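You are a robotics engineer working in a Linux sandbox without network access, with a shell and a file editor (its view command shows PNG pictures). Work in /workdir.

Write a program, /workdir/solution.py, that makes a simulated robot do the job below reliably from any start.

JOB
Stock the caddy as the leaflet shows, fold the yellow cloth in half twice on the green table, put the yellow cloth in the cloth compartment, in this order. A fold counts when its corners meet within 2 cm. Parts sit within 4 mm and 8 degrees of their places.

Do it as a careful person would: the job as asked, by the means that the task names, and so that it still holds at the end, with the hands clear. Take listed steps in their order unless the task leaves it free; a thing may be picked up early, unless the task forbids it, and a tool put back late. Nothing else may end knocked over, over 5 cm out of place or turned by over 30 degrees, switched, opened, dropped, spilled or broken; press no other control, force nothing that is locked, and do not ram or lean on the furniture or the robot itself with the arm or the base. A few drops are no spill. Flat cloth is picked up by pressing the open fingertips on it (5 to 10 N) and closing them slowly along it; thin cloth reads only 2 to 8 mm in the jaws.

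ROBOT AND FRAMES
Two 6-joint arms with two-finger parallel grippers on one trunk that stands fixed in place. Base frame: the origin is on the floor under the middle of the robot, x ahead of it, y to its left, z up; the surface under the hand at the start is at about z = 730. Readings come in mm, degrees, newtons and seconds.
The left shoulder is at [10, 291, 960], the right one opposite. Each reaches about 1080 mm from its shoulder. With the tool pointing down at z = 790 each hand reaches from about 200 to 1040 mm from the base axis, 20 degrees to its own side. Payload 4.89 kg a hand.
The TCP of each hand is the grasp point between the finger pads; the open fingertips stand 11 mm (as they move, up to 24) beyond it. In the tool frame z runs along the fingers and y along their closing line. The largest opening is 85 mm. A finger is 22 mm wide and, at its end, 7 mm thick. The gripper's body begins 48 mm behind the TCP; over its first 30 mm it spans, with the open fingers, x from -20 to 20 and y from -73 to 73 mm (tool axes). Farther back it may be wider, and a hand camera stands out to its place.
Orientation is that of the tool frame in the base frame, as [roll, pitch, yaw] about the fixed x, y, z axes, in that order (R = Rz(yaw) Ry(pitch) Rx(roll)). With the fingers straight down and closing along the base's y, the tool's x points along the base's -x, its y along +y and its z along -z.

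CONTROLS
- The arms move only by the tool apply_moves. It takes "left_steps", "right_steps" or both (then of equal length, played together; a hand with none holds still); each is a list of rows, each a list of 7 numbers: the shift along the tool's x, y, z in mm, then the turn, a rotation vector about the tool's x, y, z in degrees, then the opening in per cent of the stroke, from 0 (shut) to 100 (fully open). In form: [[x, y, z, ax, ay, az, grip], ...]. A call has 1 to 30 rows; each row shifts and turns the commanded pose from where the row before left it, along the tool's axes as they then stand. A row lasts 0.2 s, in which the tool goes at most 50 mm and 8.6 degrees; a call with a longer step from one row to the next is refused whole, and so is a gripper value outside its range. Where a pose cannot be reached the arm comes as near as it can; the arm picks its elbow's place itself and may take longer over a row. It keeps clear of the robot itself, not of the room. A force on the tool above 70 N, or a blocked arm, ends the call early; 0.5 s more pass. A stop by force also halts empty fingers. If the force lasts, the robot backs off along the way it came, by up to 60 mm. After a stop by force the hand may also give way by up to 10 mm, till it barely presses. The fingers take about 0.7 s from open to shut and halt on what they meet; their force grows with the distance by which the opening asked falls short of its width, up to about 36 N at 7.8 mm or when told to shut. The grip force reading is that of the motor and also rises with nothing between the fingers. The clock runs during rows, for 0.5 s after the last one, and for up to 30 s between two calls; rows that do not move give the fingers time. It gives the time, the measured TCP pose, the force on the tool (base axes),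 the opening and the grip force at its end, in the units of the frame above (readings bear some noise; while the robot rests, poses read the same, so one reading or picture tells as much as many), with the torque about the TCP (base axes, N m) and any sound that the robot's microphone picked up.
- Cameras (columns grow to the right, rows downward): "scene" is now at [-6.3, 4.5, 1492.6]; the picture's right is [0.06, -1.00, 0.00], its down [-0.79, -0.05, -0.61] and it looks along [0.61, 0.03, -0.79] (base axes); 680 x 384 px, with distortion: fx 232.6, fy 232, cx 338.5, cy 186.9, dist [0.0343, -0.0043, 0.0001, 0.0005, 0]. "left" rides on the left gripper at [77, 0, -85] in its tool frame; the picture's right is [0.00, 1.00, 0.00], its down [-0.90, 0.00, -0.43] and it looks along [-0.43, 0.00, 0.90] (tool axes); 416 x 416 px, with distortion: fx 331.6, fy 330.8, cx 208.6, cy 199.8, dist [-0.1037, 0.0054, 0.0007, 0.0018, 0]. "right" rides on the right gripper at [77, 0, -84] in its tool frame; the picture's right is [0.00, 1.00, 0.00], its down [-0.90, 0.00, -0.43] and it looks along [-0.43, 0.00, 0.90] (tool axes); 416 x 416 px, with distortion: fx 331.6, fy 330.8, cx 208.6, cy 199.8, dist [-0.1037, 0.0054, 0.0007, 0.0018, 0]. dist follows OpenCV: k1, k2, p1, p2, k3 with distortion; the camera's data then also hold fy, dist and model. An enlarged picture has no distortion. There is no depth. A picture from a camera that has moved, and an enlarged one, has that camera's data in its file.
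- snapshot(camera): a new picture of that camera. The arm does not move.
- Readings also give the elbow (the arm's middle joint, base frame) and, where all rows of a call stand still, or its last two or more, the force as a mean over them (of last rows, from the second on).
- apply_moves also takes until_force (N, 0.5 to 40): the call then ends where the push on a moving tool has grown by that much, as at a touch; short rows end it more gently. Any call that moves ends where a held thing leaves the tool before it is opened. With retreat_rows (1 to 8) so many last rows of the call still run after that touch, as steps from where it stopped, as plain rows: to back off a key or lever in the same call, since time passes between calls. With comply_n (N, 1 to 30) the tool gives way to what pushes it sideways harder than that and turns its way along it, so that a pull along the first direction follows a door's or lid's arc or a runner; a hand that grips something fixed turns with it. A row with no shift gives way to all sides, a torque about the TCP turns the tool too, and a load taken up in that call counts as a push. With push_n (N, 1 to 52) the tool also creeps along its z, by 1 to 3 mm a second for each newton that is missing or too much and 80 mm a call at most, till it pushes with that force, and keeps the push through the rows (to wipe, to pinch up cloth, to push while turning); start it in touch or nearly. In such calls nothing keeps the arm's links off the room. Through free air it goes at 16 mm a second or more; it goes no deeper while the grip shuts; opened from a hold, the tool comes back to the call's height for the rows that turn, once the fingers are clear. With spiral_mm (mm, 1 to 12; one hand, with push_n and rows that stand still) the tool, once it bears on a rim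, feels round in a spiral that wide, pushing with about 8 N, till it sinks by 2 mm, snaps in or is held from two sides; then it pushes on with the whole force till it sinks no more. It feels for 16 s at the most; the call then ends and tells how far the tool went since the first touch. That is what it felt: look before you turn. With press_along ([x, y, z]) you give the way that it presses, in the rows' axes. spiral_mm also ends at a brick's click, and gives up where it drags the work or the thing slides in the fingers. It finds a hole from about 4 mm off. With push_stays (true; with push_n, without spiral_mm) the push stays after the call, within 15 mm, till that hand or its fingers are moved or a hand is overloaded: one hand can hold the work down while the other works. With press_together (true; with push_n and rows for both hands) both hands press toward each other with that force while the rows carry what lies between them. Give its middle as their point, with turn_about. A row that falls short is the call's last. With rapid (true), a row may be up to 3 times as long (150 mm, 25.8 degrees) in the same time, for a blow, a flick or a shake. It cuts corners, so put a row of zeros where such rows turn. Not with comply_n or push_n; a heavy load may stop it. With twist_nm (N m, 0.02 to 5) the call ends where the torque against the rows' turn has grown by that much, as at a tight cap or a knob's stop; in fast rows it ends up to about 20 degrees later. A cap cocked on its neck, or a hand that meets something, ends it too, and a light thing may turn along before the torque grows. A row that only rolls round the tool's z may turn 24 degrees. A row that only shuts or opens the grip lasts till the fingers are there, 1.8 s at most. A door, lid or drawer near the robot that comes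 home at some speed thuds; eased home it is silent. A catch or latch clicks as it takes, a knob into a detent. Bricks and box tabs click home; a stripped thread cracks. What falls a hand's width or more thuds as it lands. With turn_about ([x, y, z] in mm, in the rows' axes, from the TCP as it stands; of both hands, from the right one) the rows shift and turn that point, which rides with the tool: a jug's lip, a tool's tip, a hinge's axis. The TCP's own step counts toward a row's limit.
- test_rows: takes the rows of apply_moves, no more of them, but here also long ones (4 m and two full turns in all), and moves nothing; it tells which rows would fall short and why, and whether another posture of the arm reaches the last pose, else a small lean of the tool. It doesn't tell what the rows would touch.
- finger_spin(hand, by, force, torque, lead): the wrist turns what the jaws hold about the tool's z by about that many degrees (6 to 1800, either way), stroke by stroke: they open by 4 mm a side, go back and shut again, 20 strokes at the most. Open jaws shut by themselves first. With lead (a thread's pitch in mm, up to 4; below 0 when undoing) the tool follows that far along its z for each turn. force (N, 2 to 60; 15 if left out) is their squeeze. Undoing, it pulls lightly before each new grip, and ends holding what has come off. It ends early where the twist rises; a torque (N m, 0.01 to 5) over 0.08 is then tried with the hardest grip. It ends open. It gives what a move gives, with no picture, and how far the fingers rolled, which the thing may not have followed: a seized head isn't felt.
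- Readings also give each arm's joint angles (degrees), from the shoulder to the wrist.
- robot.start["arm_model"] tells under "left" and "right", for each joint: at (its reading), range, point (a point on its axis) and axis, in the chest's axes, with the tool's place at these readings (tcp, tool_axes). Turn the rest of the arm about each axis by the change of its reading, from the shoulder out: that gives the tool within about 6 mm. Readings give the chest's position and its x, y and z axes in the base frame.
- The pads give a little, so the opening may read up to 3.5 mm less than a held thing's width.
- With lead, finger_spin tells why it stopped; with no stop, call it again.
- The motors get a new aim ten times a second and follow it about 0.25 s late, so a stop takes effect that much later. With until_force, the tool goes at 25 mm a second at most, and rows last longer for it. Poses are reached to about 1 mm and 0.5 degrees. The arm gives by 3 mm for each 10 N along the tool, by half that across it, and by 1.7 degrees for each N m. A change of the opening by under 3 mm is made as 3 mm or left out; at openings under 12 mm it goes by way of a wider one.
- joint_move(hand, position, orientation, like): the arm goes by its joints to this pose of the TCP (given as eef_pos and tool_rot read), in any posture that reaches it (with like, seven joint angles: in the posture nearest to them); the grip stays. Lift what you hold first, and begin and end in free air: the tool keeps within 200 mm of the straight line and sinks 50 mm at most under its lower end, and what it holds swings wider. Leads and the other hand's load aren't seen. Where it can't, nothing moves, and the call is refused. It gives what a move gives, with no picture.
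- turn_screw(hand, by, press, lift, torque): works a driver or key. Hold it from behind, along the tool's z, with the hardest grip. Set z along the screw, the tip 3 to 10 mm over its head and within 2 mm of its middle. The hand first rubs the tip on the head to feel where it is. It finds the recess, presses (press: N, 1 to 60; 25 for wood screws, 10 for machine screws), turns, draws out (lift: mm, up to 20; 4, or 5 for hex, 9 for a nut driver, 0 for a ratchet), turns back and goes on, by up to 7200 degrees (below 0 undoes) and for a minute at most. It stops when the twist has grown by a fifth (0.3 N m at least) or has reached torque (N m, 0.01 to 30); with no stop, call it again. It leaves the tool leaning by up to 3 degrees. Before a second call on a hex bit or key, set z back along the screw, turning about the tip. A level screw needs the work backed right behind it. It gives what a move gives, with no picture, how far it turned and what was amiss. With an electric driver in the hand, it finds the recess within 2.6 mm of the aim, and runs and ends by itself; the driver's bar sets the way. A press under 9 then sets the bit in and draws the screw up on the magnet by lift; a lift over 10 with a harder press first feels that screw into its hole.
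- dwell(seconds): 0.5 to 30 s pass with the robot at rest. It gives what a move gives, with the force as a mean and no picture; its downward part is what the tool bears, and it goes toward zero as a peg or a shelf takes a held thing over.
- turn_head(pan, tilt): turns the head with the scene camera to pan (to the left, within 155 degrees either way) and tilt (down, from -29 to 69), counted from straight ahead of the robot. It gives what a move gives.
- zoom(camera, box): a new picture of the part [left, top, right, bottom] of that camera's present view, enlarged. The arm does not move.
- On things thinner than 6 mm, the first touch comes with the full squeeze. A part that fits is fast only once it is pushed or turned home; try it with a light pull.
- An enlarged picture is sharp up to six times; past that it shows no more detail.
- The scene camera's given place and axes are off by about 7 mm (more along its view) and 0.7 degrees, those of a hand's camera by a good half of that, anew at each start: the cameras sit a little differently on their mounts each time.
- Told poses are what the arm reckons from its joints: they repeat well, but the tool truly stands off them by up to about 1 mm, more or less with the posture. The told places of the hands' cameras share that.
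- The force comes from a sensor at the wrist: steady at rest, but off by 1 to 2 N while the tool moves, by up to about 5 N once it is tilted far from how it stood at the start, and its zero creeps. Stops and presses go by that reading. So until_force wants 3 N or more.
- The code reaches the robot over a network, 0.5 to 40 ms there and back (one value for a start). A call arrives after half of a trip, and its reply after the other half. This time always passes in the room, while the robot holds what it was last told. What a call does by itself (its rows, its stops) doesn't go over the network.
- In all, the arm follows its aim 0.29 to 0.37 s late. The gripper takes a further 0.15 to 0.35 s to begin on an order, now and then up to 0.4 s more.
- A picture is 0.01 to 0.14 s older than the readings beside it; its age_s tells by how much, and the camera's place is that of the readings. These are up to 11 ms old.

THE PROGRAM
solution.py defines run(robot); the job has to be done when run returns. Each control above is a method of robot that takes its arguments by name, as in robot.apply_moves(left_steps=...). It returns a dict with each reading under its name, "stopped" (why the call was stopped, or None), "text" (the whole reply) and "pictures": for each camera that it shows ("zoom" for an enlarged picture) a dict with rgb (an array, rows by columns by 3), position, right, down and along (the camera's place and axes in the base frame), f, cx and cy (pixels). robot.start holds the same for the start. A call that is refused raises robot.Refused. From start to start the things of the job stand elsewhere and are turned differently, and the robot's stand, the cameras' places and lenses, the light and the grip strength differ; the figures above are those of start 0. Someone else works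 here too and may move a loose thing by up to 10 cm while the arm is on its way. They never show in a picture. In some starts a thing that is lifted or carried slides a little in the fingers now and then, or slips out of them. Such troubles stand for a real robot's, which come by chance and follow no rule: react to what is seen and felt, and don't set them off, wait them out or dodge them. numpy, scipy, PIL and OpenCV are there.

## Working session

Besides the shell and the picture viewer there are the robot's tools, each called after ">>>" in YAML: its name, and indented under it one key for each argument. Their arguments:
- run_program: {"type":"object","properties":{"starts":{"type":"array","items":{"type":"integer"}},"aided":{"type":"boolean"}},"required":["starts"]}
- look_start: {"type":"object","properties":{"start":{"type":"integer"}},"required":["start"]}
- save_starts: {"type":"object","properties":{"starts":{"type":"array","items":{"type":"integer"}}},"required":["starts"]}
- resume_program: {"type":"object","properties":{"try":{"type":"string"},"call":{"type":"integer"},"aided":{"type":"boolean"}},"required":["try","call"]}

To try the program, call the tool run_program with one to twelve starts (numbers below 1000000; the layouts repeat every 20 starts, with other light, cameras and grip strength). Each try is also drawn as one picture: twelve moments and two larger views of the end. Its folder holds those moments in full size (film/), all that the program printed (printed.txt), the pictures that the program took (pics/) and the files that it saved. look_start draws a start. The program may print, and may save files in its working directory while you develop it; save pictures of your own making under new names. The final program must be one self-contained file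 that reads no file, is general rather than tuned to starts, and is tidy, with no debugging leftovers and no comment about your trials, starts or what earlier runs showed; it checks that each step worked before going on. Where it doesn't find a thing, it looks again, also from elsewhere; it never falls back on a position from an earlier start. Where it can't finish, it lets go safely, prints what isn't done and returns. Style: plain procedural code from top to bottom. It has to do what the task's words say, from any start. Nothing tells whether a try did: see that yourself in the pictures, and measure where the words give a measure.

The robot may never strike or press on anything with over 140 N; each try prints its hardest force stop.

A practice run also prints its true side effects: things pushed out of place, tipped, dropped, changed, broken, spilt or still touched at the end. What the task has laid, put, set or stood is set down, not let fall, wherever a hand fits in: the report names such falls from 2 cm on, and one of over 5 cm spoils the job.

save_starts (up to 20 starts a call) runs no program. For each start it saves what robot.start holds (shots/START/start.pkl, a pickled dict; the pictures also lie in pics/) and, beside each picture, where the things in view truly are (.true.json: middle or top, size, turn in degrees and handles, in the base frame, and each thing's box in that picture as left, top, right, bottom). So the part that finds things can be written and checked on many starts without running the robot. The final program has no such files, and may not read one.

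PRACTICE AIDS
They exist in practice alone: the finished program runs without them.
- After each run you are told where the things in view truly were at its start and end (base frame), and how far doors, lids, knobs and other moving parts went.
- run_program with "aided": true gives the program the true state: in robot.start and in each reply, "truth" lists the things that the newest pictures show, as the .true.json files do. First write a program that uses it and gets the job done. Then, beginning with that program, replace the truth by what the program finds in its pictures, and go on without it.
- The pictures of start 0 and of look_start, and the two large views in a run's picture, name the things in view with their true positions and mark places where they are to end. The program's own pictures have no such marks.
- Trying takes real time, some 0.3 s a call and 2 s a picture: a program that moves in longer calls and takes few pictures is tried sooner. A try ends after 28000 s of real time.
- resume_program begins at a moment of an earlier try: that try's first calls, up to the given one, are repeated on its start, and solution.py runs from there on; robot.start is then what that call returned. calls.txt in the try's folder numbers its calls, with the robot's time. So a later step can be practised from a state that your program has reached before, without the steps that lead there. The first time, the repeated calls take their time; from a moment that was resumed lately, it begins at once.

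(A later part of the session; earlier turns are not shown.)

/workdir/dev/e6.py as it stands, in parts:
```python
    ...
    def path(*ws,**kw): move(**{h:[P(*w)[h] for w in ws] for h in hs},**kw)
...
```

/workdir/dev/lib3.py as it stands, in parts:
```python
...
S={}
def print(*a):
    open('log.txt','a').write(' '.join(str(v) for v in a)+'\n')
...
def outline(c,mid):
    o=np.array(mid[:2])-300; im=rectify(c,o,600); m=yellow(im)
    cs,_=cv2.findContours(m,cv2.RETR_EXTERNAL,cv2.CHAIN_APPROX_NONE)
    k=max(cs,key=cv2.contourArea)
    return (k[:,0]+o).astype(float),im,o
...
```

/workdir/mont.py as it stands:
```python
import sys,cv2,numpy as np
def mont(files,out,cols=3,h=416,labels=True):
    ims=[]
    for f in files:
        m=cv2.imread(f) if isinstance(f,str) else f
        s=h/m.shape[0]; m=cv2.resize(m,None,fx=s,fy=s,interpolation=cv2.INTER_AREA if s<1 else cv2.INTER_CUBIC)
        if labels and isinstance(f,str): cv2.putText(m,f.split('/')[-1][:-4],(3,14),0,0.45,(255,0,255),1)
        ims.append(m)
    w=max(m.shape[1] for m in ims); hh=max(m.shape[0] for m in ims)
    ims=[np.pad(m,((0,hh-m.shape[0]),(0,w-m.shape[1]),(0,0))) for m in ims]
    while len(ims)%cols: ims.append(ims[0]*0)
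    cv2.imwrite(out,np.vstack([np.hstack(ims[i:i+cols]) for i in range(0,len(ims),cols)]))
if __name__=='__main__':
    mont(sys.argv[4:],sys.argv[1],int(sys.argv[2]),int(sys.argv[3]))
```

```bash
cd /workdir; cat dev/flat3.py; cat dev/e6.py
```

```text
def kite(k,A,W):
    d,_=inward(k,A,30); g=grab({'left':(A+d*22,d,down(wrap(heading(d),180)))},'kite',w=38)
    if not g: go('left',S['cmd']['left'][0]+[0,0,100]); return None
    q,R=g['left']
    move(left=[([*q,900],),([W[0],W[1]+240,1135],)],wait=2)
    move(left=[([W[0],W[1]-130,775],),([W[0],W[1]-150,760],)],step=30)
    letgo(['left'])
    return np.array([W[0],W[1]-170])
def sides(a,b): return (b,a) if a[1]+.3*a[0]<b[1]+.3*b[0] else (a,b)
def take_edge(k,a,b,kind,tag,tilt=0):
    "returns hand poses relative to the edge, outward normal u"
    a,b=sides(a,b); v=unit(a-b); u=np.array([-v[1],v[0]])
    if (k.mean(0)-a)@u>0: u=-u
    spec={}; pull={}
    for h,q,s in(('left',a,1),('right',b,-1)):
        if kind=='P':
            yaw=heading(-s*v); spec[h]=(q-u*27-s*v*14,-u,down(yaw,tilt)); pull[h]=(0,0)
        else:
            d=unit(-u-s*v) if kind=='B' else inward(k,q)[0]
            c=heading(v)-90-20*s if kind=='V' else heading(v)-90
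            spec[h]=(q+d*(30 if kind=='B' else 24),d,down(wrap(heading(d)-c,180)+c)); pull[h]=-s*v*10
    g=grab(spec,tag+kind,pull=pull,w=38 if kind=='V' else 44)
    if len(g)<2: letgo(HANDS); return None
    return g,u,v
def hang(g,v,mid,L):
    a,b=g['left'][0],g['right'][0]; D=np.linalg.norm(a-b); rot=Rz(wrap(90-heading(v)))
    move(**{h:[([*S['cmd'][h][0][:2],860],),([mid[0],mid[1]+s*(D/2-12),765+L],rot@g[h][1])] for h,s in zip(HANDS,(1,-1))})
    return D
def taut():
    pl,pr=S['cmd']['left'][0],S['cmd']['right'][0]
    move(left=[(pl+[0,40,0],)],right=[(pr-[0,40,0],)],step=4,until_force=3)
    pl,pr=pose('left')[0],pose('right')[0]; print('span',round(pl[1]-pr[1]),S['r']['left_width'],S['r']['right_width'])
    S['cmd']={h:(pose(h)[0]-[0,3*s,0],pose(h)[1]) for h,s in zip(HANDS,(1,-1))}
def shift(*offs,**kw): return move(**{h:[(S['cmd'][h][0]+o,) for o in offs] for h in HANDS},**kw)
def widen(d): move(**{h:[(S['cmd'][h][0]+[0,s*d/2,0],)] for h,s in zip(HANDS,(1,-1))})
def stretch(k,a,b,W,kind):
    r=take_edge(k,a,b,kind,'edge')
    if r is None: return None
    g,u,v=r; s=1 if kind=='V' else np.sign(u@[v[1],-v[0]])
    L=235 if kind=='P' else 260
    D=hang(g,v,[W[0]-s*135,W[1]],L); print('D',round(D),kind,s)
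    if kind=='V': taut()
    else: widen(22 if kind=='P' else 14)
    shift([s*L,0,-L+12],[s*(L+25),0,-L-5],step=30)
    held=[S['cmd'][h][0][:2] for h in HANDS]
    letgo(HANDS)
    return held
def best_edge(k,held):
    V=vertices(k); best=(1e9,)
    for i,(a,aa) in enumerate(V):
        for b,ab in V[:i]:
            L=np.linalg.norm(a-b)
            if L<170: continue
            e=(b-a)/L; s=(k-a)@e; o=(k-a)@[-e[1],e[0]]; o*=np.sign(o.mean())
            out=max(0,-o.min())
            c=abs(L-272)/10+(abs(aa-88)+abs(ab-88))/20+out/8+abs(wrap(heading(e)-80,180))/60
            n=sum(any(np.linalg.norm(q-p)<55 for p in held) for q in(a,b))
            c+=[0,1.5,8][n]
            if c<best[0]: best=(c,a,b)
    return best
def flatten(W,mid,kind):
    held=[]; A=None
    for n in range(7):
        k,t=look(mid,f's{n}'); mid=[*W,0]
        V=vertices(k); (c,(w1,w2),an)=cv2.minAreaRect(k.astype(np.float32))
        if area(k)>0.88 and min(w1,w2)>255 and area(k)*275**2/w1/w2>0.85: return k,t
        be=best_edge(k,held); print('best',be)
        if A is not None:
            A=k[np.argmin(np.linalg.norm(k-A,axis=1))]; C=k[np.argmax(np.linalg.norm(k-A,axis=1))]
            print('kite length',np.linalg.norm(A-C))
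            if np.linalg.norm(A-C)<335: A=kite(k,C,W); continue
            e=unit(C-A); off=(k-A)@[-e[1],e[0]]; far=np.linalg.norm(k-A,axis=1)>225
            held=stretch(k,A,k[np.argmax(abs(off)*far)],W,'V') or []; A=None
        elif be[0]<8:
            held=stretch(k,be[1],be[2],W,kind if be[0]<4.5 else 'V') or []
        else:
            A,a=min(V,key=lambda v:abs(v[1]-80)-0.3*np.linalg.norm(v[0]-k.mean(0))+100*any(np.linalg.norm(v[0]-p)<55 for p in held))
            A=kite(k,A,W); held=[]
    return None,None
def gaps(t):
    O=np.array(t['own_corners']); return [int(np.linalg.norm(O[i]-O[j])) for i in range(4) for j in range(i)]
def fold1(k,t,kind,W):
    O=np.array(t['own_corners'])[:,:2]; i=np.argsort(O[:,0])
    r=take_edge(k,O[i[0]],O[i[1]],kind,'fold1')
    if r is None: return
    g,u,v=r; L=228 if kind=='P' else 255
    hang(g,v,[W[0]-130,W[1]],L); widen(22 if kind=='P' else 14)
    shift([190,0,-150],step=28); 
    t=cloth(zoom_at([W[0]-30,W[1],760],330),'half'); O=np.array(t['own_corners'])[i[2:],:2]
    a,b=sides(*O); v=unit(a-b); u=np.array([-v[1],v[0]]); D=np.linalg.norm(S['cmd']['left'][0]-S['cmd']['right'][0]); ways={}
    for h,s in zip(HANDS,(1,-1)):
        e=(a+b)/2+s*v*D/2-u*(40 if kind=='P' else 21); p,R=S['cmd'][h]; R=Rz(heading(v)-90)@R; z=p[2]-755
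        ways[h]=[(tcp(p[:2]+(e-p[:2])*f,R,0,hh),R) for f,hh in((.4,z*.92),(.7,z*.55),(.92,22),(1,6))]
    move(**ways,step=25)
    cloth(zoom_at([W[0]-30,W[1],740],330),'held')
    letgo(HANDS)
def fold2(k,var,W):
    box=cv2.boxPoints(cv2.minAreaRect(k.astype(np.float32))).astype(float)
    i=np.argsort(box[:,1]); a=box[i[:2]].mean(0); b=box[i[2:]].mean(0); u=unit(a-b); v=np.array([-u[1],u[0]])
    if var in(0,1):
        R=down(heading(v)); g=grab({'left':(a-u*27,-u,R)},f'fold2v{var}_')
        if not g: return
        q=g['left'][0]; hs=['left']; off={'left':0}
    else:
        half=np.linalg.norm(box[i[0]]-box[i[1]])/2-14; off={'left':half,'right':-half}; hs=HANDS
        g=grab({h:(a-u*27+v*off[h],-u,down(heading(-v*np.sign(off[h])) if h=='right' else heading(v),-10 if h=='left' else 10)) for h in HANDS},f'fold2v{var}_')
        if len(g)<2: letgo(HANDS); return
        q=a-u*27
    P=lambda c,hh:{h:(tcp(c+v*off[h],S['cmd'][h][1],0,hh),) for h in hs}
    def path(*ws,**kw): move(**{h:[P(*w)[h] for w in ws] for h in hs},**kw)
    if var==1:
        R=g['left'][1]; e=b+u*12
        move(left=[(tcp(q+(e-q)*f,Rf,0,hh),Rf) for f,hh in((.12,40),(.3,75),(.5,90),(.7,75),(.88,45),(1,14)) for Rf in [tip(u,35*f)@R]],step=28)
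        cloth(zoom_at([*b,740],330),'held'); letgo(hs,30); return
    path((q,60),(q-u*30,245),wait=3)
    cloth(zoom_at([*q,840],400),'hang')
    path((q-u*220,90),step=28)
    t=cloth(zoom_at([*q,760],330),'half'); O=np.array(t['own_corners']); O=O[np.argsort(O[:,2])[:2],:2].mean(0)
    e=q+u*((O-q)@u-40); p=q-u*220
    path(*[(p+(e-p)*f,hh) for f,hh in((.4,85),(.7,55),(.92,25),(1,8))],step=25)
    cloth(zoom_at([*e,740],330),'held'); letgo(hs)
def run(robot):
    begin(robot); random.seed(robot.start['left_eef_pos'][0])
    c=cloth(robot.start); T=truth(robot.start,'green table'); cad=truth(robot.start,'grey caddy')['centre']
    W=np.array([T['top'][0]-340+205,cad[1]+93+200])
    var={707:0,697:1,614:2,696:3,724:4,654:5,634:0,640:1,721:2,625:3,686:4,734:5}.get(int(c['centre'][0]),0)
    kind='PB'[var%2]
    k,t=flatten(W,c['centre'],kind)
    if k is None: return
    print('FLAT',gaps(t)); fold1(k,t,kind,W)
    k,t=look([*W,0],f'fold1{kind}'); print('FOLD1',kind,gaps(t))
    fold2(k,var%3,W)
    k,t=look([*W,0],f'fold2v{var%3}'); print('FOLD2',var%3,gaps(t))
```

```bash
cd /workdir; grep -h 'kite length' runs/008_start*/log.txt | tr '\n' ' '; python3 mont.py pics/m.png 7 230 runs/008_start0/top0[1-7]*.png runs/008_start1/top0[1-7]*.png runs/008_start2/top0[1-7]*.png runs/008_start3/top0[1-7]*.png
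```

```text
kite length 303.99013141876827 kite length 308.71507899679926 kite length 248.33847869389874 kite length 224.75764725588314 kite length 270.85235830614437 kite length 275.30528509274933 kite length 296.4321170183825 kite length 220.14540649307222 kite length 249.24285345822858 kite length 292.4824781076637 kite length 315.02539580167183 kite length 312.70593214712125 kite length 333.0135132393279 kite length 271.773803005367 kite length 327.566787083184 kite length 335.393798392278 kite length 355.6810368855781 kite length 295.01525384291574 kite length 245.3670719554684 kite length 280.0285699709942 kite length 284.0281676172277 kite length 277.0884335370208 kite length 276.04528613979267 kite length 220.03636063160107 kite length 261.03064954139006 kite length 269.0724809414742 kite length 310.3159680068043 kite length 228.47538160598398 kite length 235.6692597688549 kite length 349.46816736292305 kite length 319.8702862098948 kite length 268.28715958837836 kite length 237.47420912595962 kite length 205.15603817582362 kite length 347.71396290629457 kite length 315.6263613832026 kite length 300.8205445111753 kite length 250.12796724876648 kite length 295.8952517361507 kite length 338.11980125393427 kite length 319.50743340335606 kite length 301.7316688715323 kite length 269.04646438858845 kite length 263.2299375071156 kite length 269.3120866207085 kite length 264.31988196123274 kite length 300.08165555395084 kite length 246.7752013472991 kite length 283.69349657685143 
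```

View /workdir/pics/m.png

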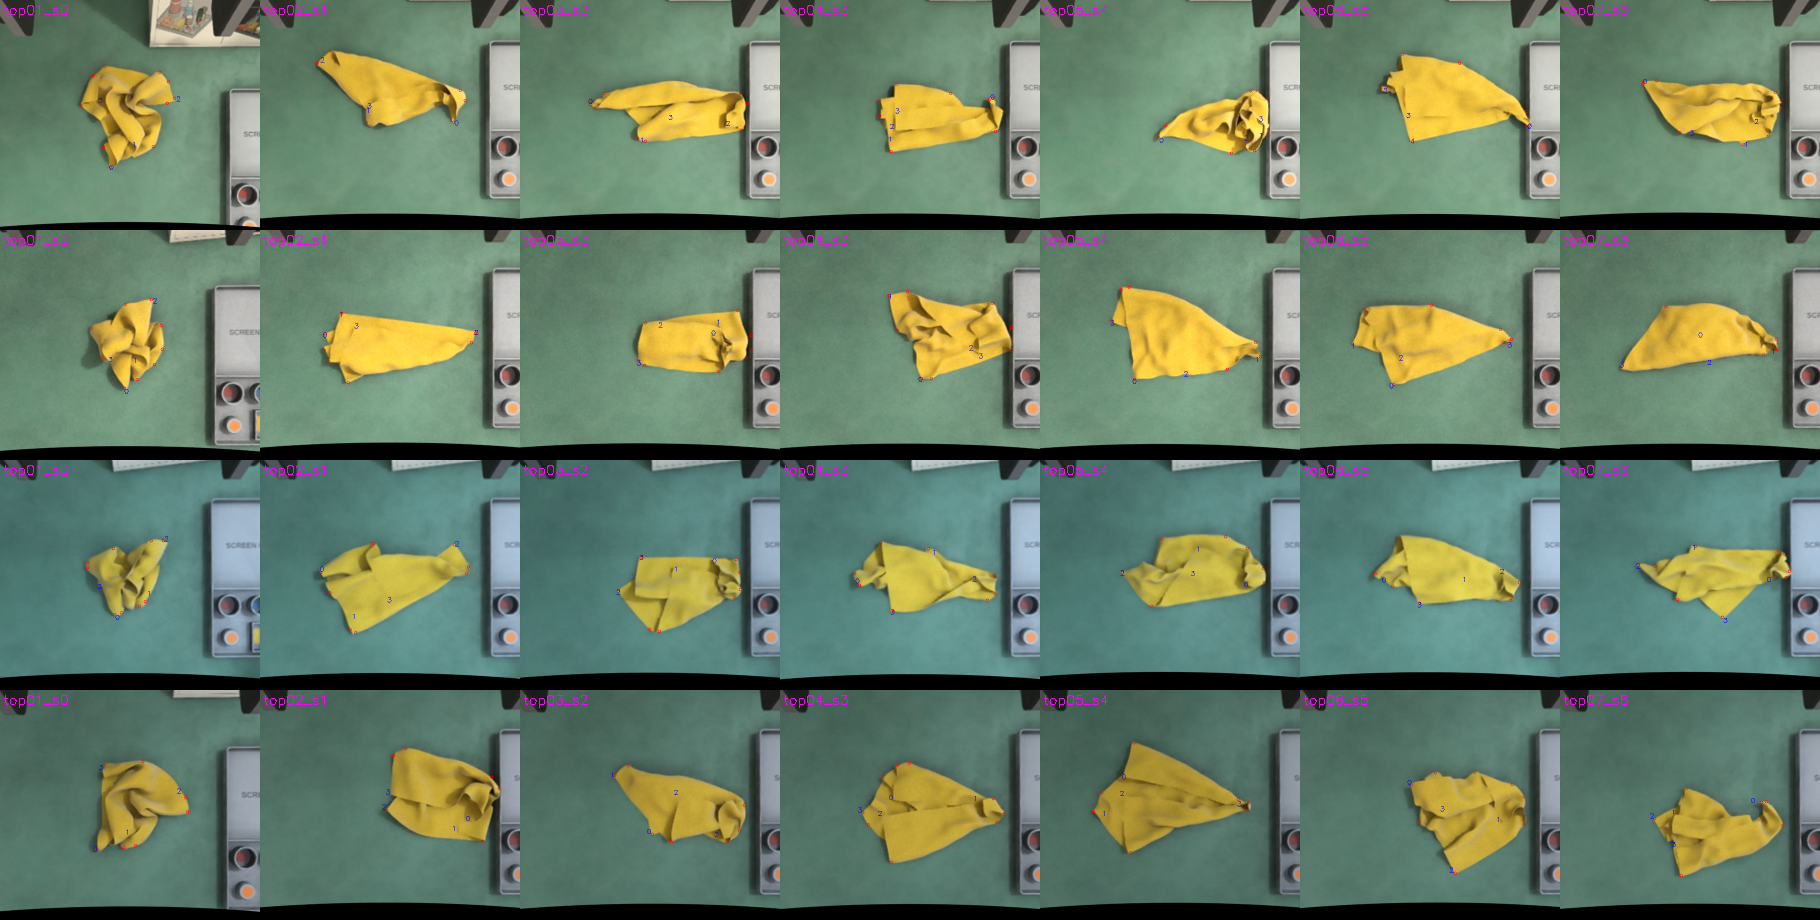

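```bash
cd /workdir; ls runs/008_start1/ runs/008_start1/film | head -60; cat runs/008_start1/log.txt | cut -c1-260; ls runs/004_start1/pics runs/006_start1/pics | head -80
```

```text
runs/008_start1/:
calls.txt
film
film.png
log.txt
pics
printed.txt
solution.py
top01_s0.png
top02_s1.png
top03_s2.png
top04_s3.png
top05_s4.png
top06_s5.png
top07_s6.png

runs/008_start1/film:
00_0s.png
01_15s.png
02_34s.png
03_49s.png
04_68s.png
05_82s.png
06_107s.png
07_119s.png
08_144s.png
09_162s.png
10_190s.png
11_203s.png
 cloth [697.0, 168.0, 752.0] [[603.0, 175.0, 740.0], [665.0, 158.0, 730.0], [784.0, 118.0, 731.0], [667.0, 207.0, 732.0]] 0.2 {'top_z': 797.0}
s0 cloth [697.0, 168.0, 752.0] [[603.0, 175.0, 740.0], [665.0, 158.0, 730.0], [784.0, 118.0, 731.0], [667.0, 207.0, 732.0]] 0.2 {'top_z': 797.0}
area 0.207
best (np.float64(16.520123944129207), array([787., 125.]), array([610., 178.]))
PINCH kite0 l c w0 38 F 5 4 w 2.1 gf 4 26 dt 7.7
s1 cloth [652.0, 218.0, 739.0] [[682.0, 333.0, 732.0], [723.0, 300.0, 731.0], [687.0, 30.0, 732.0], [700.0, 270.0, 732.0]] 0.36 {'top_z': 765.0}
area 0.346
best (np.float64(2.3127457211093563), array([726., 299.]), array([686.,  32.]))
kite length 296.4321170183825
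PINCH kite0 l a w0 38 F 7 6 w 7.6 gf 25 17 dt 3.1
PINCH   reshut 7.6 17.7
s2 cloth [665.0, 102.0, 740.0] [[686.0, 76.0, 745.0], [708.0, 66.0, 731.0], [702.0, 182.0, 731.0], [626.0, 225.0, 731.0]] 0.3 {'top_z': 766.0}
area 0.294
best (np.float64(12.714447102100797), array([731.,  27.]), array([707., 211.]))
kite length 220.14540649307222
PINCH kite0 l b w0 38 F 6 7 w 7.1 gf 24 23 dt 2.7
s3 cloth [690.0, 106.0, 740.0] [[593.0, 182.0, 744.0], [759.0, 242.0, 737.0], [656.0, 81.0, 733.0], [640.0, 61.0, 733.0]] 0.36 {'top_z': 765.0}
area 0.364
best (np.float64(9.954441138706217), array([698.,   0.]), array([761., 244.]))
kite length 249.24285345822858
PINCH kite0 l a w0 38 F 4 6 w 0.0 gf 1 21 dt 5.9
PINCH kite1 l c w0 43 F 4 5 w 2.1 gf 27 27 dt 3.8
s4 cloth [677.0, 181.0, 738.0] [[589.0, 274.0, 731.0], [633.0, 28.0, 751.0], [604.0, 171.0, 732.0], [706.0, 318.0, 734.0]] 0.44 {'top_z': 760.0}
area 0.441
best (np.float64(5.268377879839613), array([594., 273.]), array([639.,  22.]))
kite length 292.4824781076637
PINCH kite0 l c w0 38 F 4 4 w 1.7 gf 7 8 dt 7.3
STOP grip stopped in row 3 (left hand): the held thing left the tool; the commanded pose is now the measured one
PINCH   reshut 0.0 21.7
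PINCH kite1 l b w0 43 F 5 8 w 8.4 gf 18 18 dt 2.9
PINCH   reshut 8.4 17.3
s5 cloth [673.0, 213.0, 742.0] [[580.0, 280.0, 742.0], [660.0, 357.0, 733.0], [636.0, 261.0, 740.0], [662.0, 43.0, 736.0]] 0.41 {'top_z': 770.0}
area 0.403
best (np.float64(5.142040936554415), array([583., 275.]), array([666.,  45.]))
kite length 315.02539580167183
PINCH kite0 l b w0 38 F 4 7 w 2.1 gf 2 26 dt 6.9
s6 cloth [672.0, 176.0, 744.0] [[682.0, 182.0, 731.0], [649.0, 37.0, 765.0], [627.0, 164.0, 735.0], [622.0, 339.0, 736.0]] 0.36 {'top_z': 767.0}
area 0.355
best (np.float64(6.306672358451137), array([616., 341.]), array([643.,  55.]))
kite length 312.70593214712125
PINCH kite0 l b w0 38 F 4 7 w 2.1 gf 4 27 dt 7.4
runs/004_start1/pics:
000_left.json
000_left.png
000_right.json
000_right.png
000_scene.json
000_scene.png
002_left.json
002_left.png
014_left.json
014_left.png
023_zoom.json
023_zoom.png
030_left.json
030_left.png
038_zoom.json
038_zoom.png
045_left.json
045_left.png

runs/006_start1/pics:
000_left.json
000_left.png
000_right.json
000_right.png
000_scene.json
000_scene.png
002_left.json
002_left.png
017_left.json
017_left.png
033_left.json
033_left.png
055_left.json
055_left.png
076_left.json
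076_left.png
097_left.json
097_left.png
111_left.json
111_left.png
```

View /workdir/runs/008_start1/film.png

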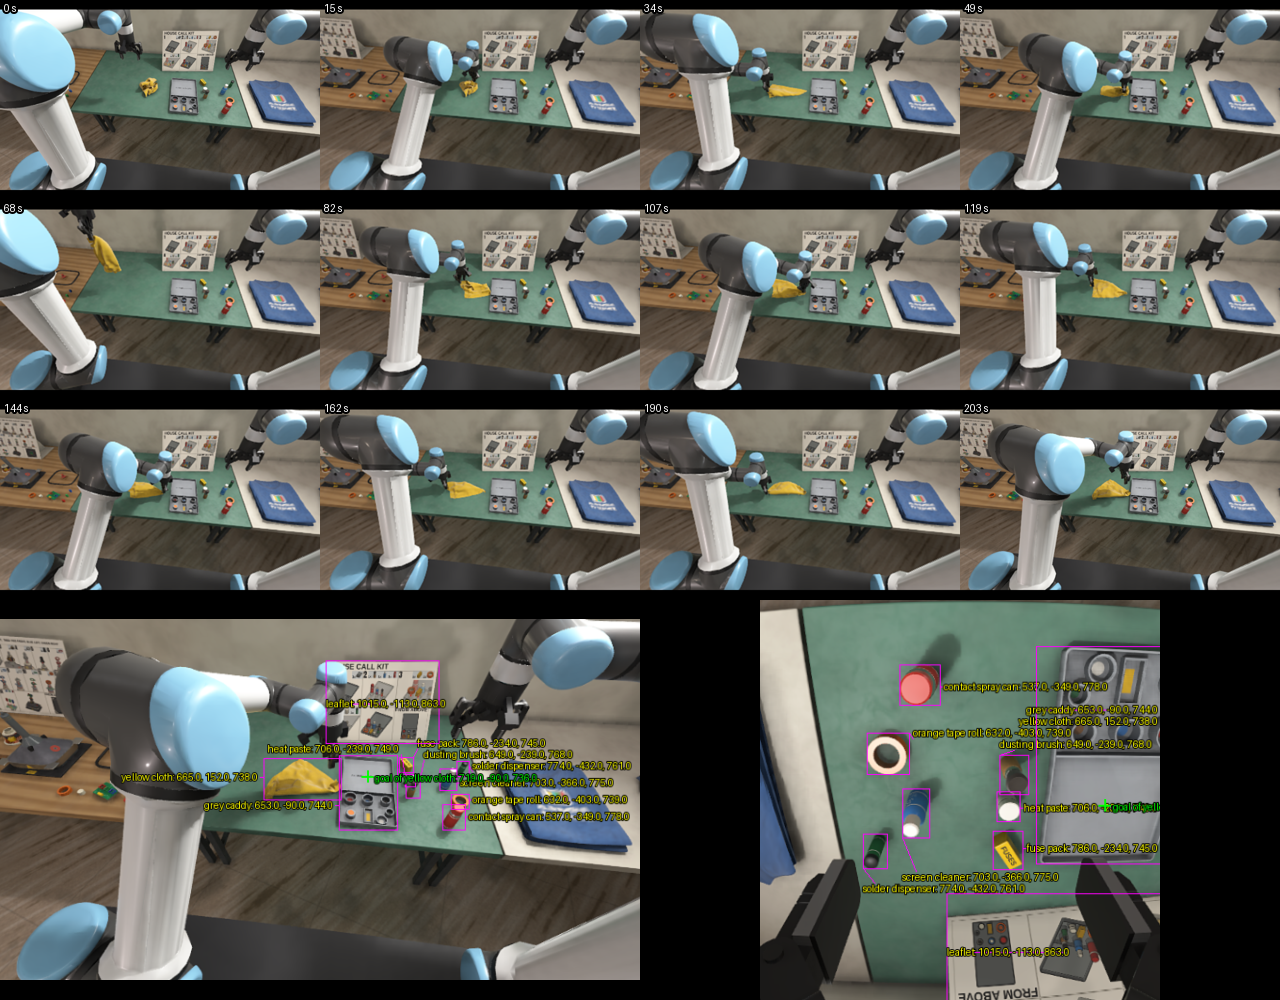

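```bash
cd /workdir; python3 mont.py pics/m.png 7 230 runs/008_start10/top0[1-7]*.png runs/008_start11/top0[1-7]*.png runs/008_start4/top0[1-7]*.png runs/008_start6/top0[1-7]*.png runs/008_start7/top0[1-7]*.png; grep -v '^s[0-9] cloth\|^area' runs/008_start10/log.txt | cut -c1-200
```

```text
 cloth [721.0, 160.0, 748.0] [[626.0, 194.0, 736.0], [677.0, 154.0, 731.0], [779.0, 78.0, 731.0], [730.0, 251.0, 731.0]] 0.22 {'top_z': 791.0}
best (np.float64(14.651079789087893), array([762., 246.]), array([758.,  75.]))
PINCH kite0 l a w0 38 F 4 6 w 3.2 gf 36 37 dt 3.6
best (np.float64(6.720503711130537), array([619., 205.]), array([695., -61.]))
kite length 333.0135132393279
PINCH kite0 l b w0 38 F 6 7 w 2.0 gf 37 37 dt 3.0
best (np.float64(6.223615130406384), array([625., 162.]), array([698., -84.]))
kite length 271.773803005367
PINCH kite0 l c w0 38 F 5 4 w 2.5 gf 6 5 dt 7.5
PINCH   reshut 2.0 36.7
best (np.float64(7.995574456938057), array([714., -98.]), array([761., 123.]))
kite length 327.566787083184
PINCH kite0 l c w0 38 F 4 6 w 2.0 gf 15 15 dt 7.5
PINCH   reshut 2.0 36.7
best (np.float64(6.531355413432361), array([726., -67.]), array([781., 228.]))
kite length 335.393798392278
PINCH edgeV0 l b w0 38 F 5 7 w 1.5 gf 13 13 dt 1.6
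PINCH   reshut 1.5 37.2
PINCH edgeV0 r b w0 38 F 6 8 w 2.5 gf 37 37 dt 1.6
D 187 V 1
STOP stopped in row 7 (right hand): the force on the tool changed by as much as was asked; the commanded pose now l
span 199 1.5 2.5
REACH right [863.   7. 871.] 814 -87
best (np.float64(5.0535230251516206), array([658., 224.]), array([715., -21.]))
PINCH edgeV0 l a w0 38 F 5 6 w 2.0 gf 14 14 dt 1.6
PINCH   reshut 2.0 36.7
PINCH edgeV0 r a w0 38 F 5 6 w 1.5 gf 37 37 dt 1.6
D 214 V 1
STOP stopped in row 6 (left hand): the force on the tool changed by as much as was asked; the commanded pose now li
span 228 2.0 1.5
FLAT [268, 385, 265, 260, 361, 262]
PINCH fold1P0 l b w0 44 F 4 6 w 2.0 gf 12 12 dt 7.8
PINCH   reshut 2.0 36.7
PINCH fold1P0 r b w0 44 F 5 6 w 2.0 gf 37 36 dt 7.8
half cloth [707.0, 112.0, 759.0] [[770.0, -26.0, 806.0], [765.0, 237.0, 807.0], [619.0, 252.0, 731.0], [584.0, -17.0, 731.0]] 0.67 {'top_z': 833.0}
held cloth [665.0, 114.0, 735.0] [[630.0, -19.0, 731.0], [643.0, 247.0, 736.0], [618.0, 253.0, 731.0], [582.0, -19.0, 731.0]] 0.5 {'top_z': 752.0}
fold1P cloth [665.0, 114.0, 735.0] [[629.0, -17.0, 732.0], [643.0, 247.0, 736.0], [617.0, 253.0, 731.0], [582.0, -19.0, 731.0]] 0.5 {'top_z': 754.0}
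FOLD1 P [264, 270, 27, 47, 272, 274]
OFF left 14.6 []
OFF left 24.4 []
OFF right 8.1 []
PINCH fold2v2_0 l a w0 44 F 0 -1 w 0.0 gf 30 30 dt 1.6
PINCH fold2v2_0 r a w0 44 F 1 4 w 2.0 gf 37 37 dt 1.6
OFF left 16.7 []
OFF left 29.7 []
PINCH fold2v2_1 l c w0 49 F 0 0 w 0.0 gf 28 29 dt 2.4
OFF left 20.3 []
OFF left 32.7 []
PINCH fold2v2_2 l b w0 54 F 0 -1 w 0.0 gf 30 30 dt 2.4
OFF left 8.9 []
fold2v2 cloth [658.0, 104.0, 735.0] [[630.0, -20.0, 732.0], [633.0, 235.0, 735.0], [606.0, 239.0, 731.0], [587.0, -22.0, 731.0]] 0.48 {'top_z': 758.0}
FOLD2 2 [255, 260, 27, 43, 261, 261]
```

View /workdir/pics/m.png

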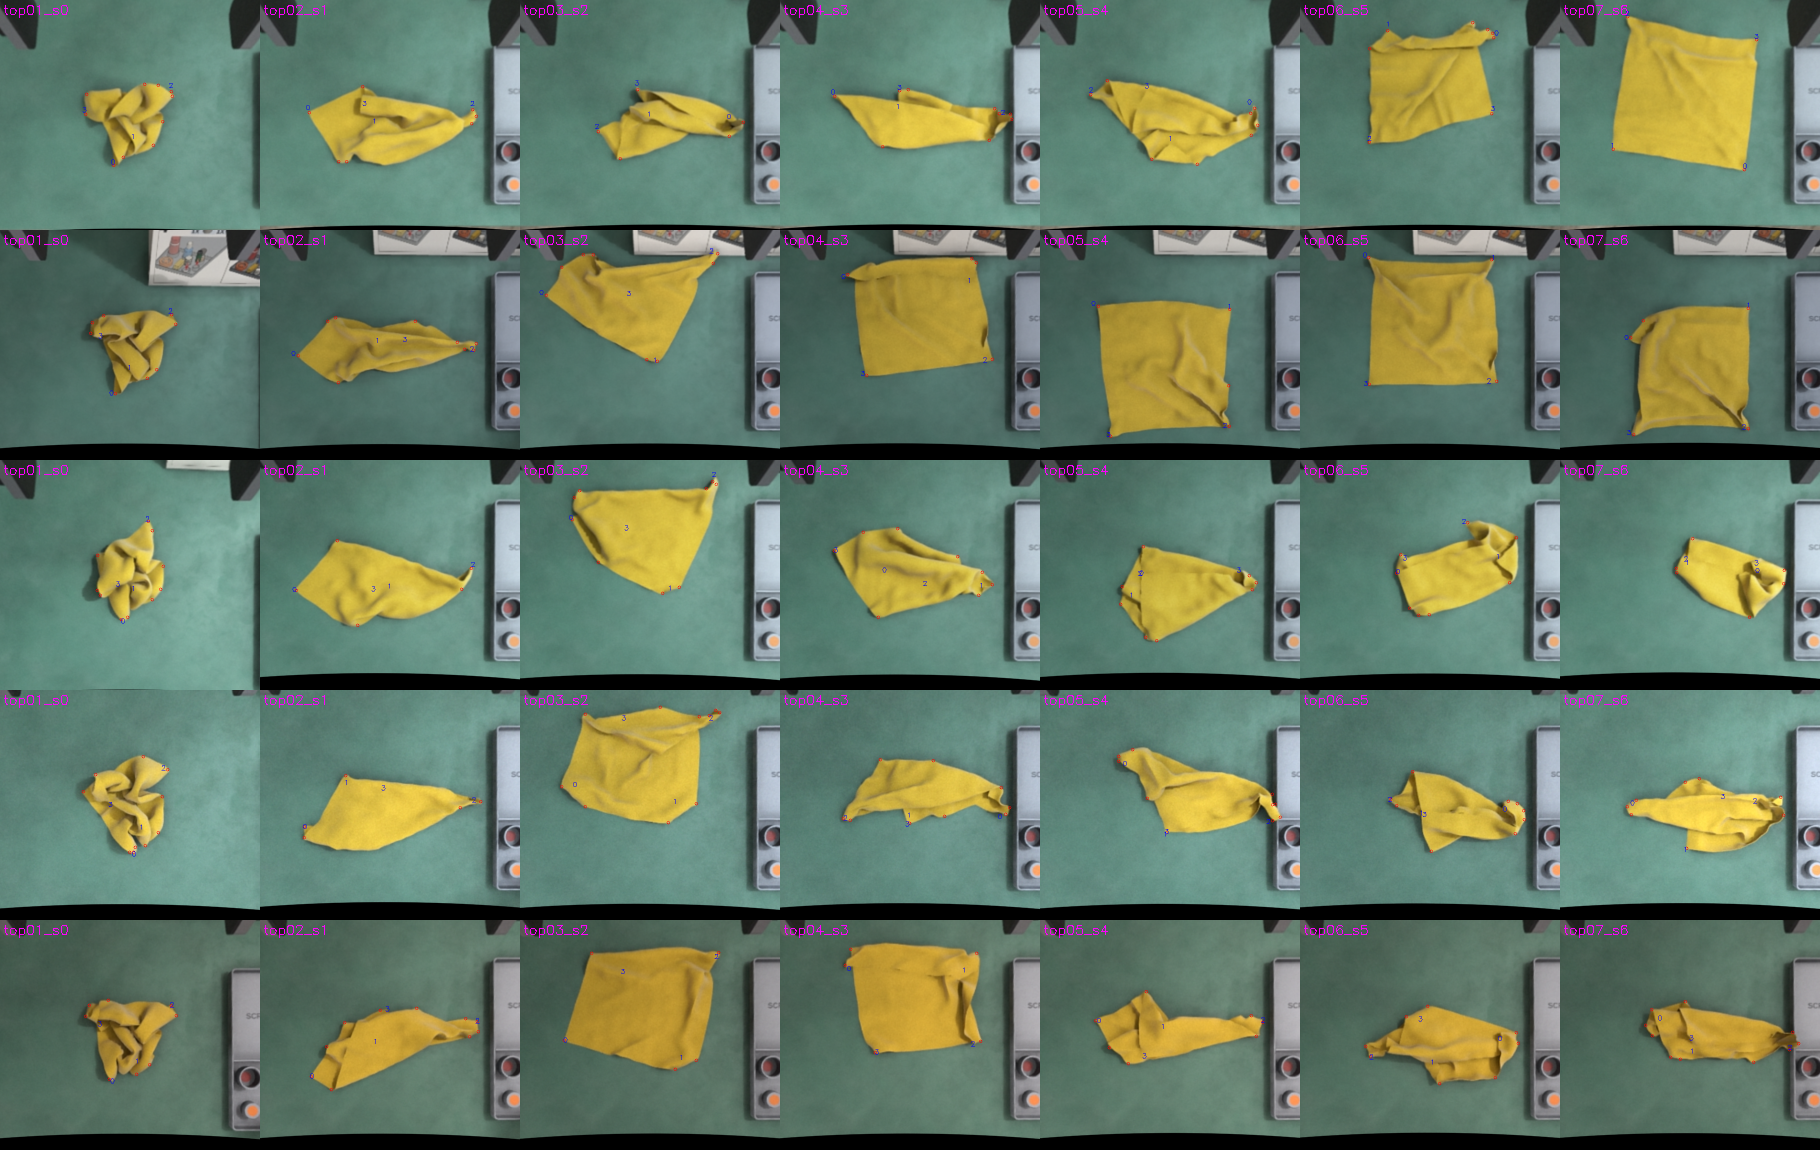

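```bash
cd /workdir; ls runs/008_start10/pics | grep png | tail -8; python3 mont.py pics/m.png 2 460 $(ls runs/008_start10/pics/*zoom.png) runs/008_start10/top0[89]*.png
```

```text
050_left.png
067_left.png
085_left.png
100_left.png
112_zoom.png
115_zoom.png
119_left.png
147_left.png
```

View /workdir/pics/m.png

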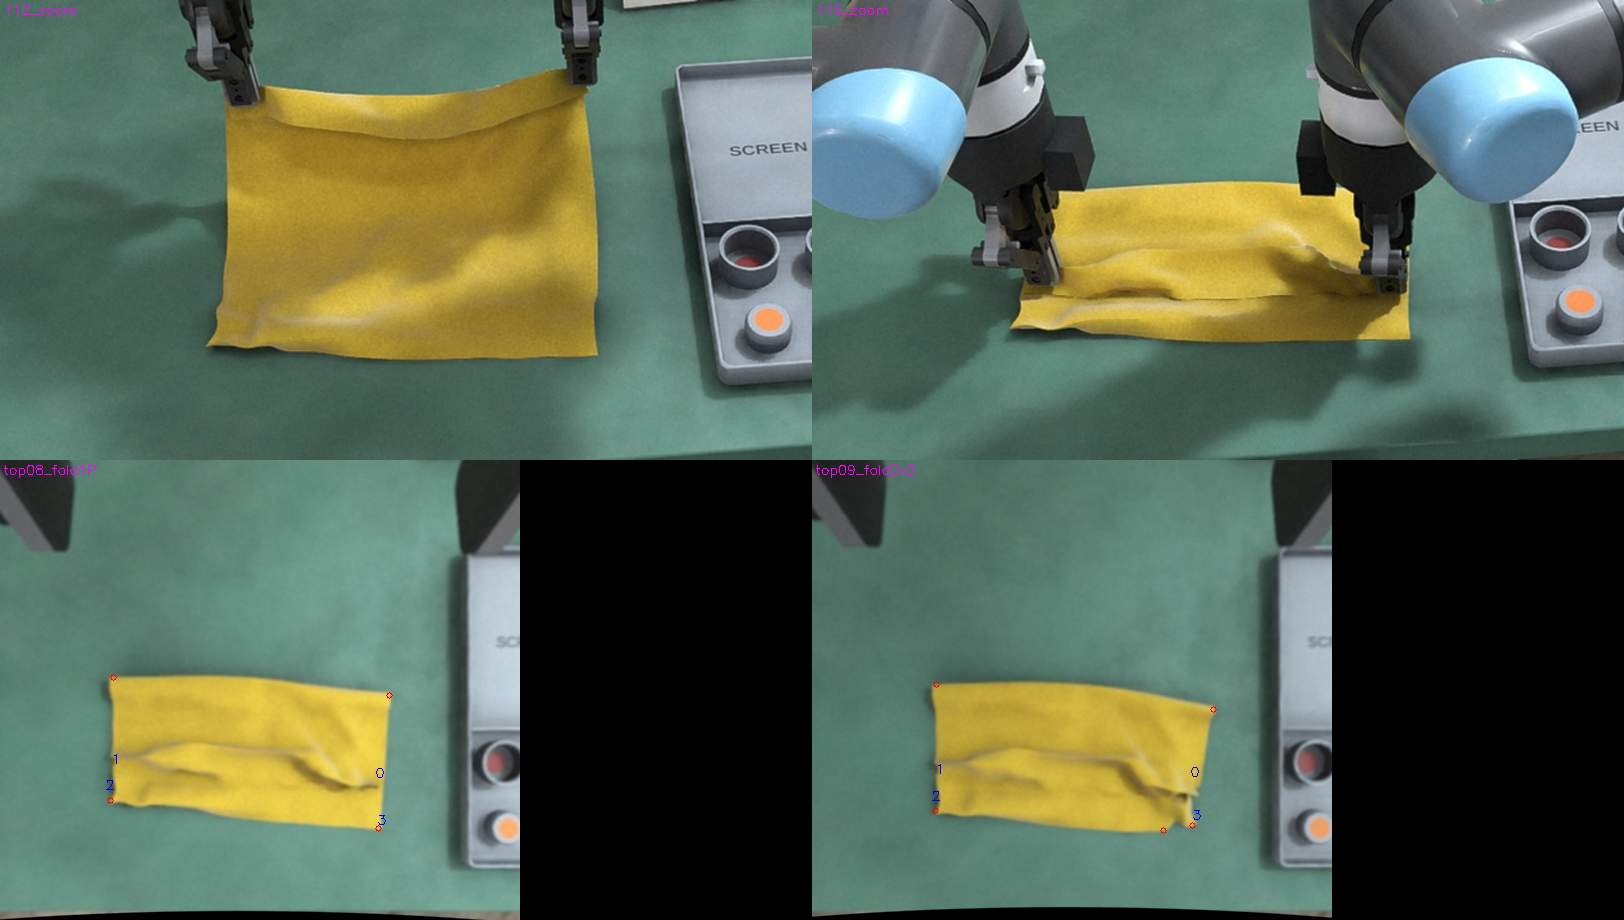

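```bash
cd /workdir; cat > dev/mkset.py <<'E'
import glob,re,json,pickle,sys,numpy as np,cv2,os
exec(open('dev/lib3.py').read().replace('def print','def _p'))
out=[]
for d in sorted(glob.glob('runs/00[68]_start*')):
    f=d+'/log.txt' if os.path.exists(d+'/log.txt') else d+'/printed.txt'
    L=[l for l in open(f) if re.match(r's\d cloth',l)]
    P=[p for p in sorted(glob.glob(d+'/pics/*_left.png')) if not p.endswith('000_left.png')]
    for l,p in zip(L,P):
        m=re.match(r's\d cloth (\[.*?\]) (\[\[.*?\]\])',l); c=json.load(open(p[:-3]+'json'))
        c={k:np.array(v) if isinstance(v,list) else v for k,v in c.items()}; c['rgb']=cv2.imread(p)[...,::-1].copy()
        k,im,o=outline(c,eval(m[1]))
        out.append(dict(k=k,O=np.array(eval(m[2])),im=im,o=o,name=p))
pickle.dump(out,open('dev/sil.pkl','wb')); print(len(out))
E
python3 dev/mkset.py; python3 - <<'E'
import json,glob,numpy as np
for s in range(20):
    T={t['name']:t for t in (lambda j:j['things'] if isinstance(j,dict) else j)(json.load(open(glob.glob(f'/workdir/shots/{s}/pics/*scene.true.json')[0])))}
    c=np.array(T['grey caddy']['centre']); l=T['leaflet']
    if s==0: print(l)
    print(s,c[:2],(np.array(l['centre'])-c)[:2],l.get('yaw_deg',l.get('turn')), np.array(T['yellow cloth']['centre'][:2])-c[:2])
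E
```

```text
126Traceback (most recent call last):
  File "<stdin>", line 4, in <module>
KeyError: 'leaflet'
```

```bash
cd /workdir; ls shots/0 shots/0/pics; python3 - <<'E'
import json,glob,numpy as np
j=json.load(open(glob.glob(f'/workdir/shots/0/pics/*scene.true.json')[0]))
print(json.dumps(j)[:3500])
E
```

```text
shots/0:
pics
start.pkl

shots/0/pics:
000_left.json
000_left.png
000_left.true.json
000_right.json
000_right.png
000_right.true.json
000_scene.json
000_scene.png
000_scene.true.json
{"time_s": 0.0, "things": [{"name": "contact spray can", "centre": [747.0, -401.0, 778.0], "size": [35.0, 35.0, 96.0], "yaw": 171.0, "tilt": 0, "foot_top_z": [730.0, 826.0], "box": [437, 146, 452, 167]}, {"name": "screen cleaner", "centre": [442.0, -277.0, 775.0], "size": [30.0, 30.0, 90.0], "yaw": 162.0, "tilt": 0, "foot_top_z": [730.0, 820.0], "box": [418, 207, 433, 226]}, {"name": "dusting brush", "centre": [653.0, -380.0, 768.0], "size": [27.0, 27.0, 76.0], "yaw": -91.0, "tilt": 0, "foot_top_z": [730.0, 806.0], "box": [436, 167, 450, 183]}, {"name": "solder dispenser", "centre": [745.0, -260.0, 761.0], "size": [21.0, 21.0, 62.0], "yaw": 87.0, "tilt": 0, "foot_top_z": [730.0, 792.0], "box": [406, 152, 414, 165]}, {"name": "heat paste", "centre": [655.0, -486.0, 749.0], "size": [28.0, 28.0, 38.0], "yaw": -60.0, "tilt": 0, "foot_top_z": [730.0, 768.0], "box": [462, 173, 473, 184]}, {"name": "orange tape roll", "centre": [615.0, -293.0, 739.0], "size": [52.0, 52.0, 19.0], "yaw": 176.0, "tilt": 0, "foot_top_z": [730.0, 749.0], "box": [413, 179, 428, 191]}, {"name": "fuse pack", "centre": [599.0, -402.0, 745.0], "size": [22.0, 50.0, 30.0], "yaw": 14.0, "tilt": 0, "foot_top_z": [730.0, 760.0], "box": [441, 184, 457, 193]}, {"name": "yellow cloth", "centre": [707.0, 153.0, 746.0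], "corners": [[789.0, 88.0, 748.0], [753.0, 238.0, 736.0], [601.0, 190.0, 735.0], [738.0, 56.0, 731.0]], "top_z": 786.0, "own_corners": [[601.0, 190.0, 735.0], [647.0, 145.0, 733.0], [738.0, 56.0, 731.0], [735.0, 212.0, 755.0]], "lies_open": 0.32, "box": [296, 148, 338, 182]}, {"name": "green table", "top": [748.0, 28.0, 730.0], "size": [1125.0, 680.0], "yaw": -90.0}, {"name": "cloth compartment", "top": [669.0, -140.0, 736.0], "size": [178.0, 170.0], "yaw": -90.0}, {"name": "grey caddy", "centre": [603.0, -140.0, 744.0], "size": [186.0, 310.0, 28.0], "yaw": -90.0, "tilt": 0, "foot_top_z": [730.0, 758.0], "box": [360, 156, 412, 219]}, {"name": "folded blue t-shirt", "centre": [638.0, -752.0, 759.0], "size": [286.0, 372.0, 20.0], "yaw": -89.0, "tilt": 0, "foot_top_z": [746.0, 771.0], "box": [493, 154, 593, 226]}]}
```

```bash
cd /workdir; python3 - <<'E'
import json,glob,numpy as np,pickle
D={}
for s in range(20):
    T={}
    for f in glob.glob(f'/workdir/shots/{s}/pics/*.true.json'):
        for t in json.load(open(f))['things']: T[t['name']]=t
    D[s]=T
    c=np.array(T['grey caddy']['centre']); l=T.get('leaflet')
    print(s,c[:2],l and ((np.array(l['centre'])-c)[:2],l['yaw'],l['size']), np.array(T['yellow cloth']['centre'][:2])-c[:2])
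pickle.dump(D,open('dev/layouts.pkl','wb'))
E
python3 mont.py pics/m.png 3 384 shots/{0,5,7,9,13,17}/pics/000_scene.png
```

```text
0 [ 603. -140.] None [104. 293.]
1 [653. -90.] None [ 44. 258.]
2 [603. -90.] None [ 11. 255.]
3 [653. -90.] None [ 43. 269.]
4 [ 653. -140.] None [ 71. 352.]
5 [703. -40.] None [ 35. 282.]
6 [603. -90.] (array([ 353., -118.]), -82.0, [420.0, 193.0, 265.0]) [ 51. 373.]
7 [ 603. -140.] None [ 31. 289.]
8 [ 553. -190.] (array([345., -55.]), -97.0, [420.0, 193.0, 265.0]) [ 87. 254.]
9 [ 753. -140.] None [110. 304.]
10 [ 703. -190.] None [ 18. 350.]
11 [553. -40.] (array([290., 118.]), -91.0, [420.0, 193.0, 265.0]) [ 72. 362.]
12 [ 653. -140.] None [ 33. 302.]
13 [753.  10.] None [ 68. 384.]
14 [ 653. -190.] None [ 81. 323.]
15 [553.  10.] (array([345.,  29.]), -93.0, [420.0, 193.0, 265.0]) [ 35. 356.]
16 [653. -40.] None [ 89. 284.]
17 [753.  10.] None [ 31. 287.]
18 [753. -40.] None [125. 338.]
19 [ 703. -140.] None [ 22. 271.]
```

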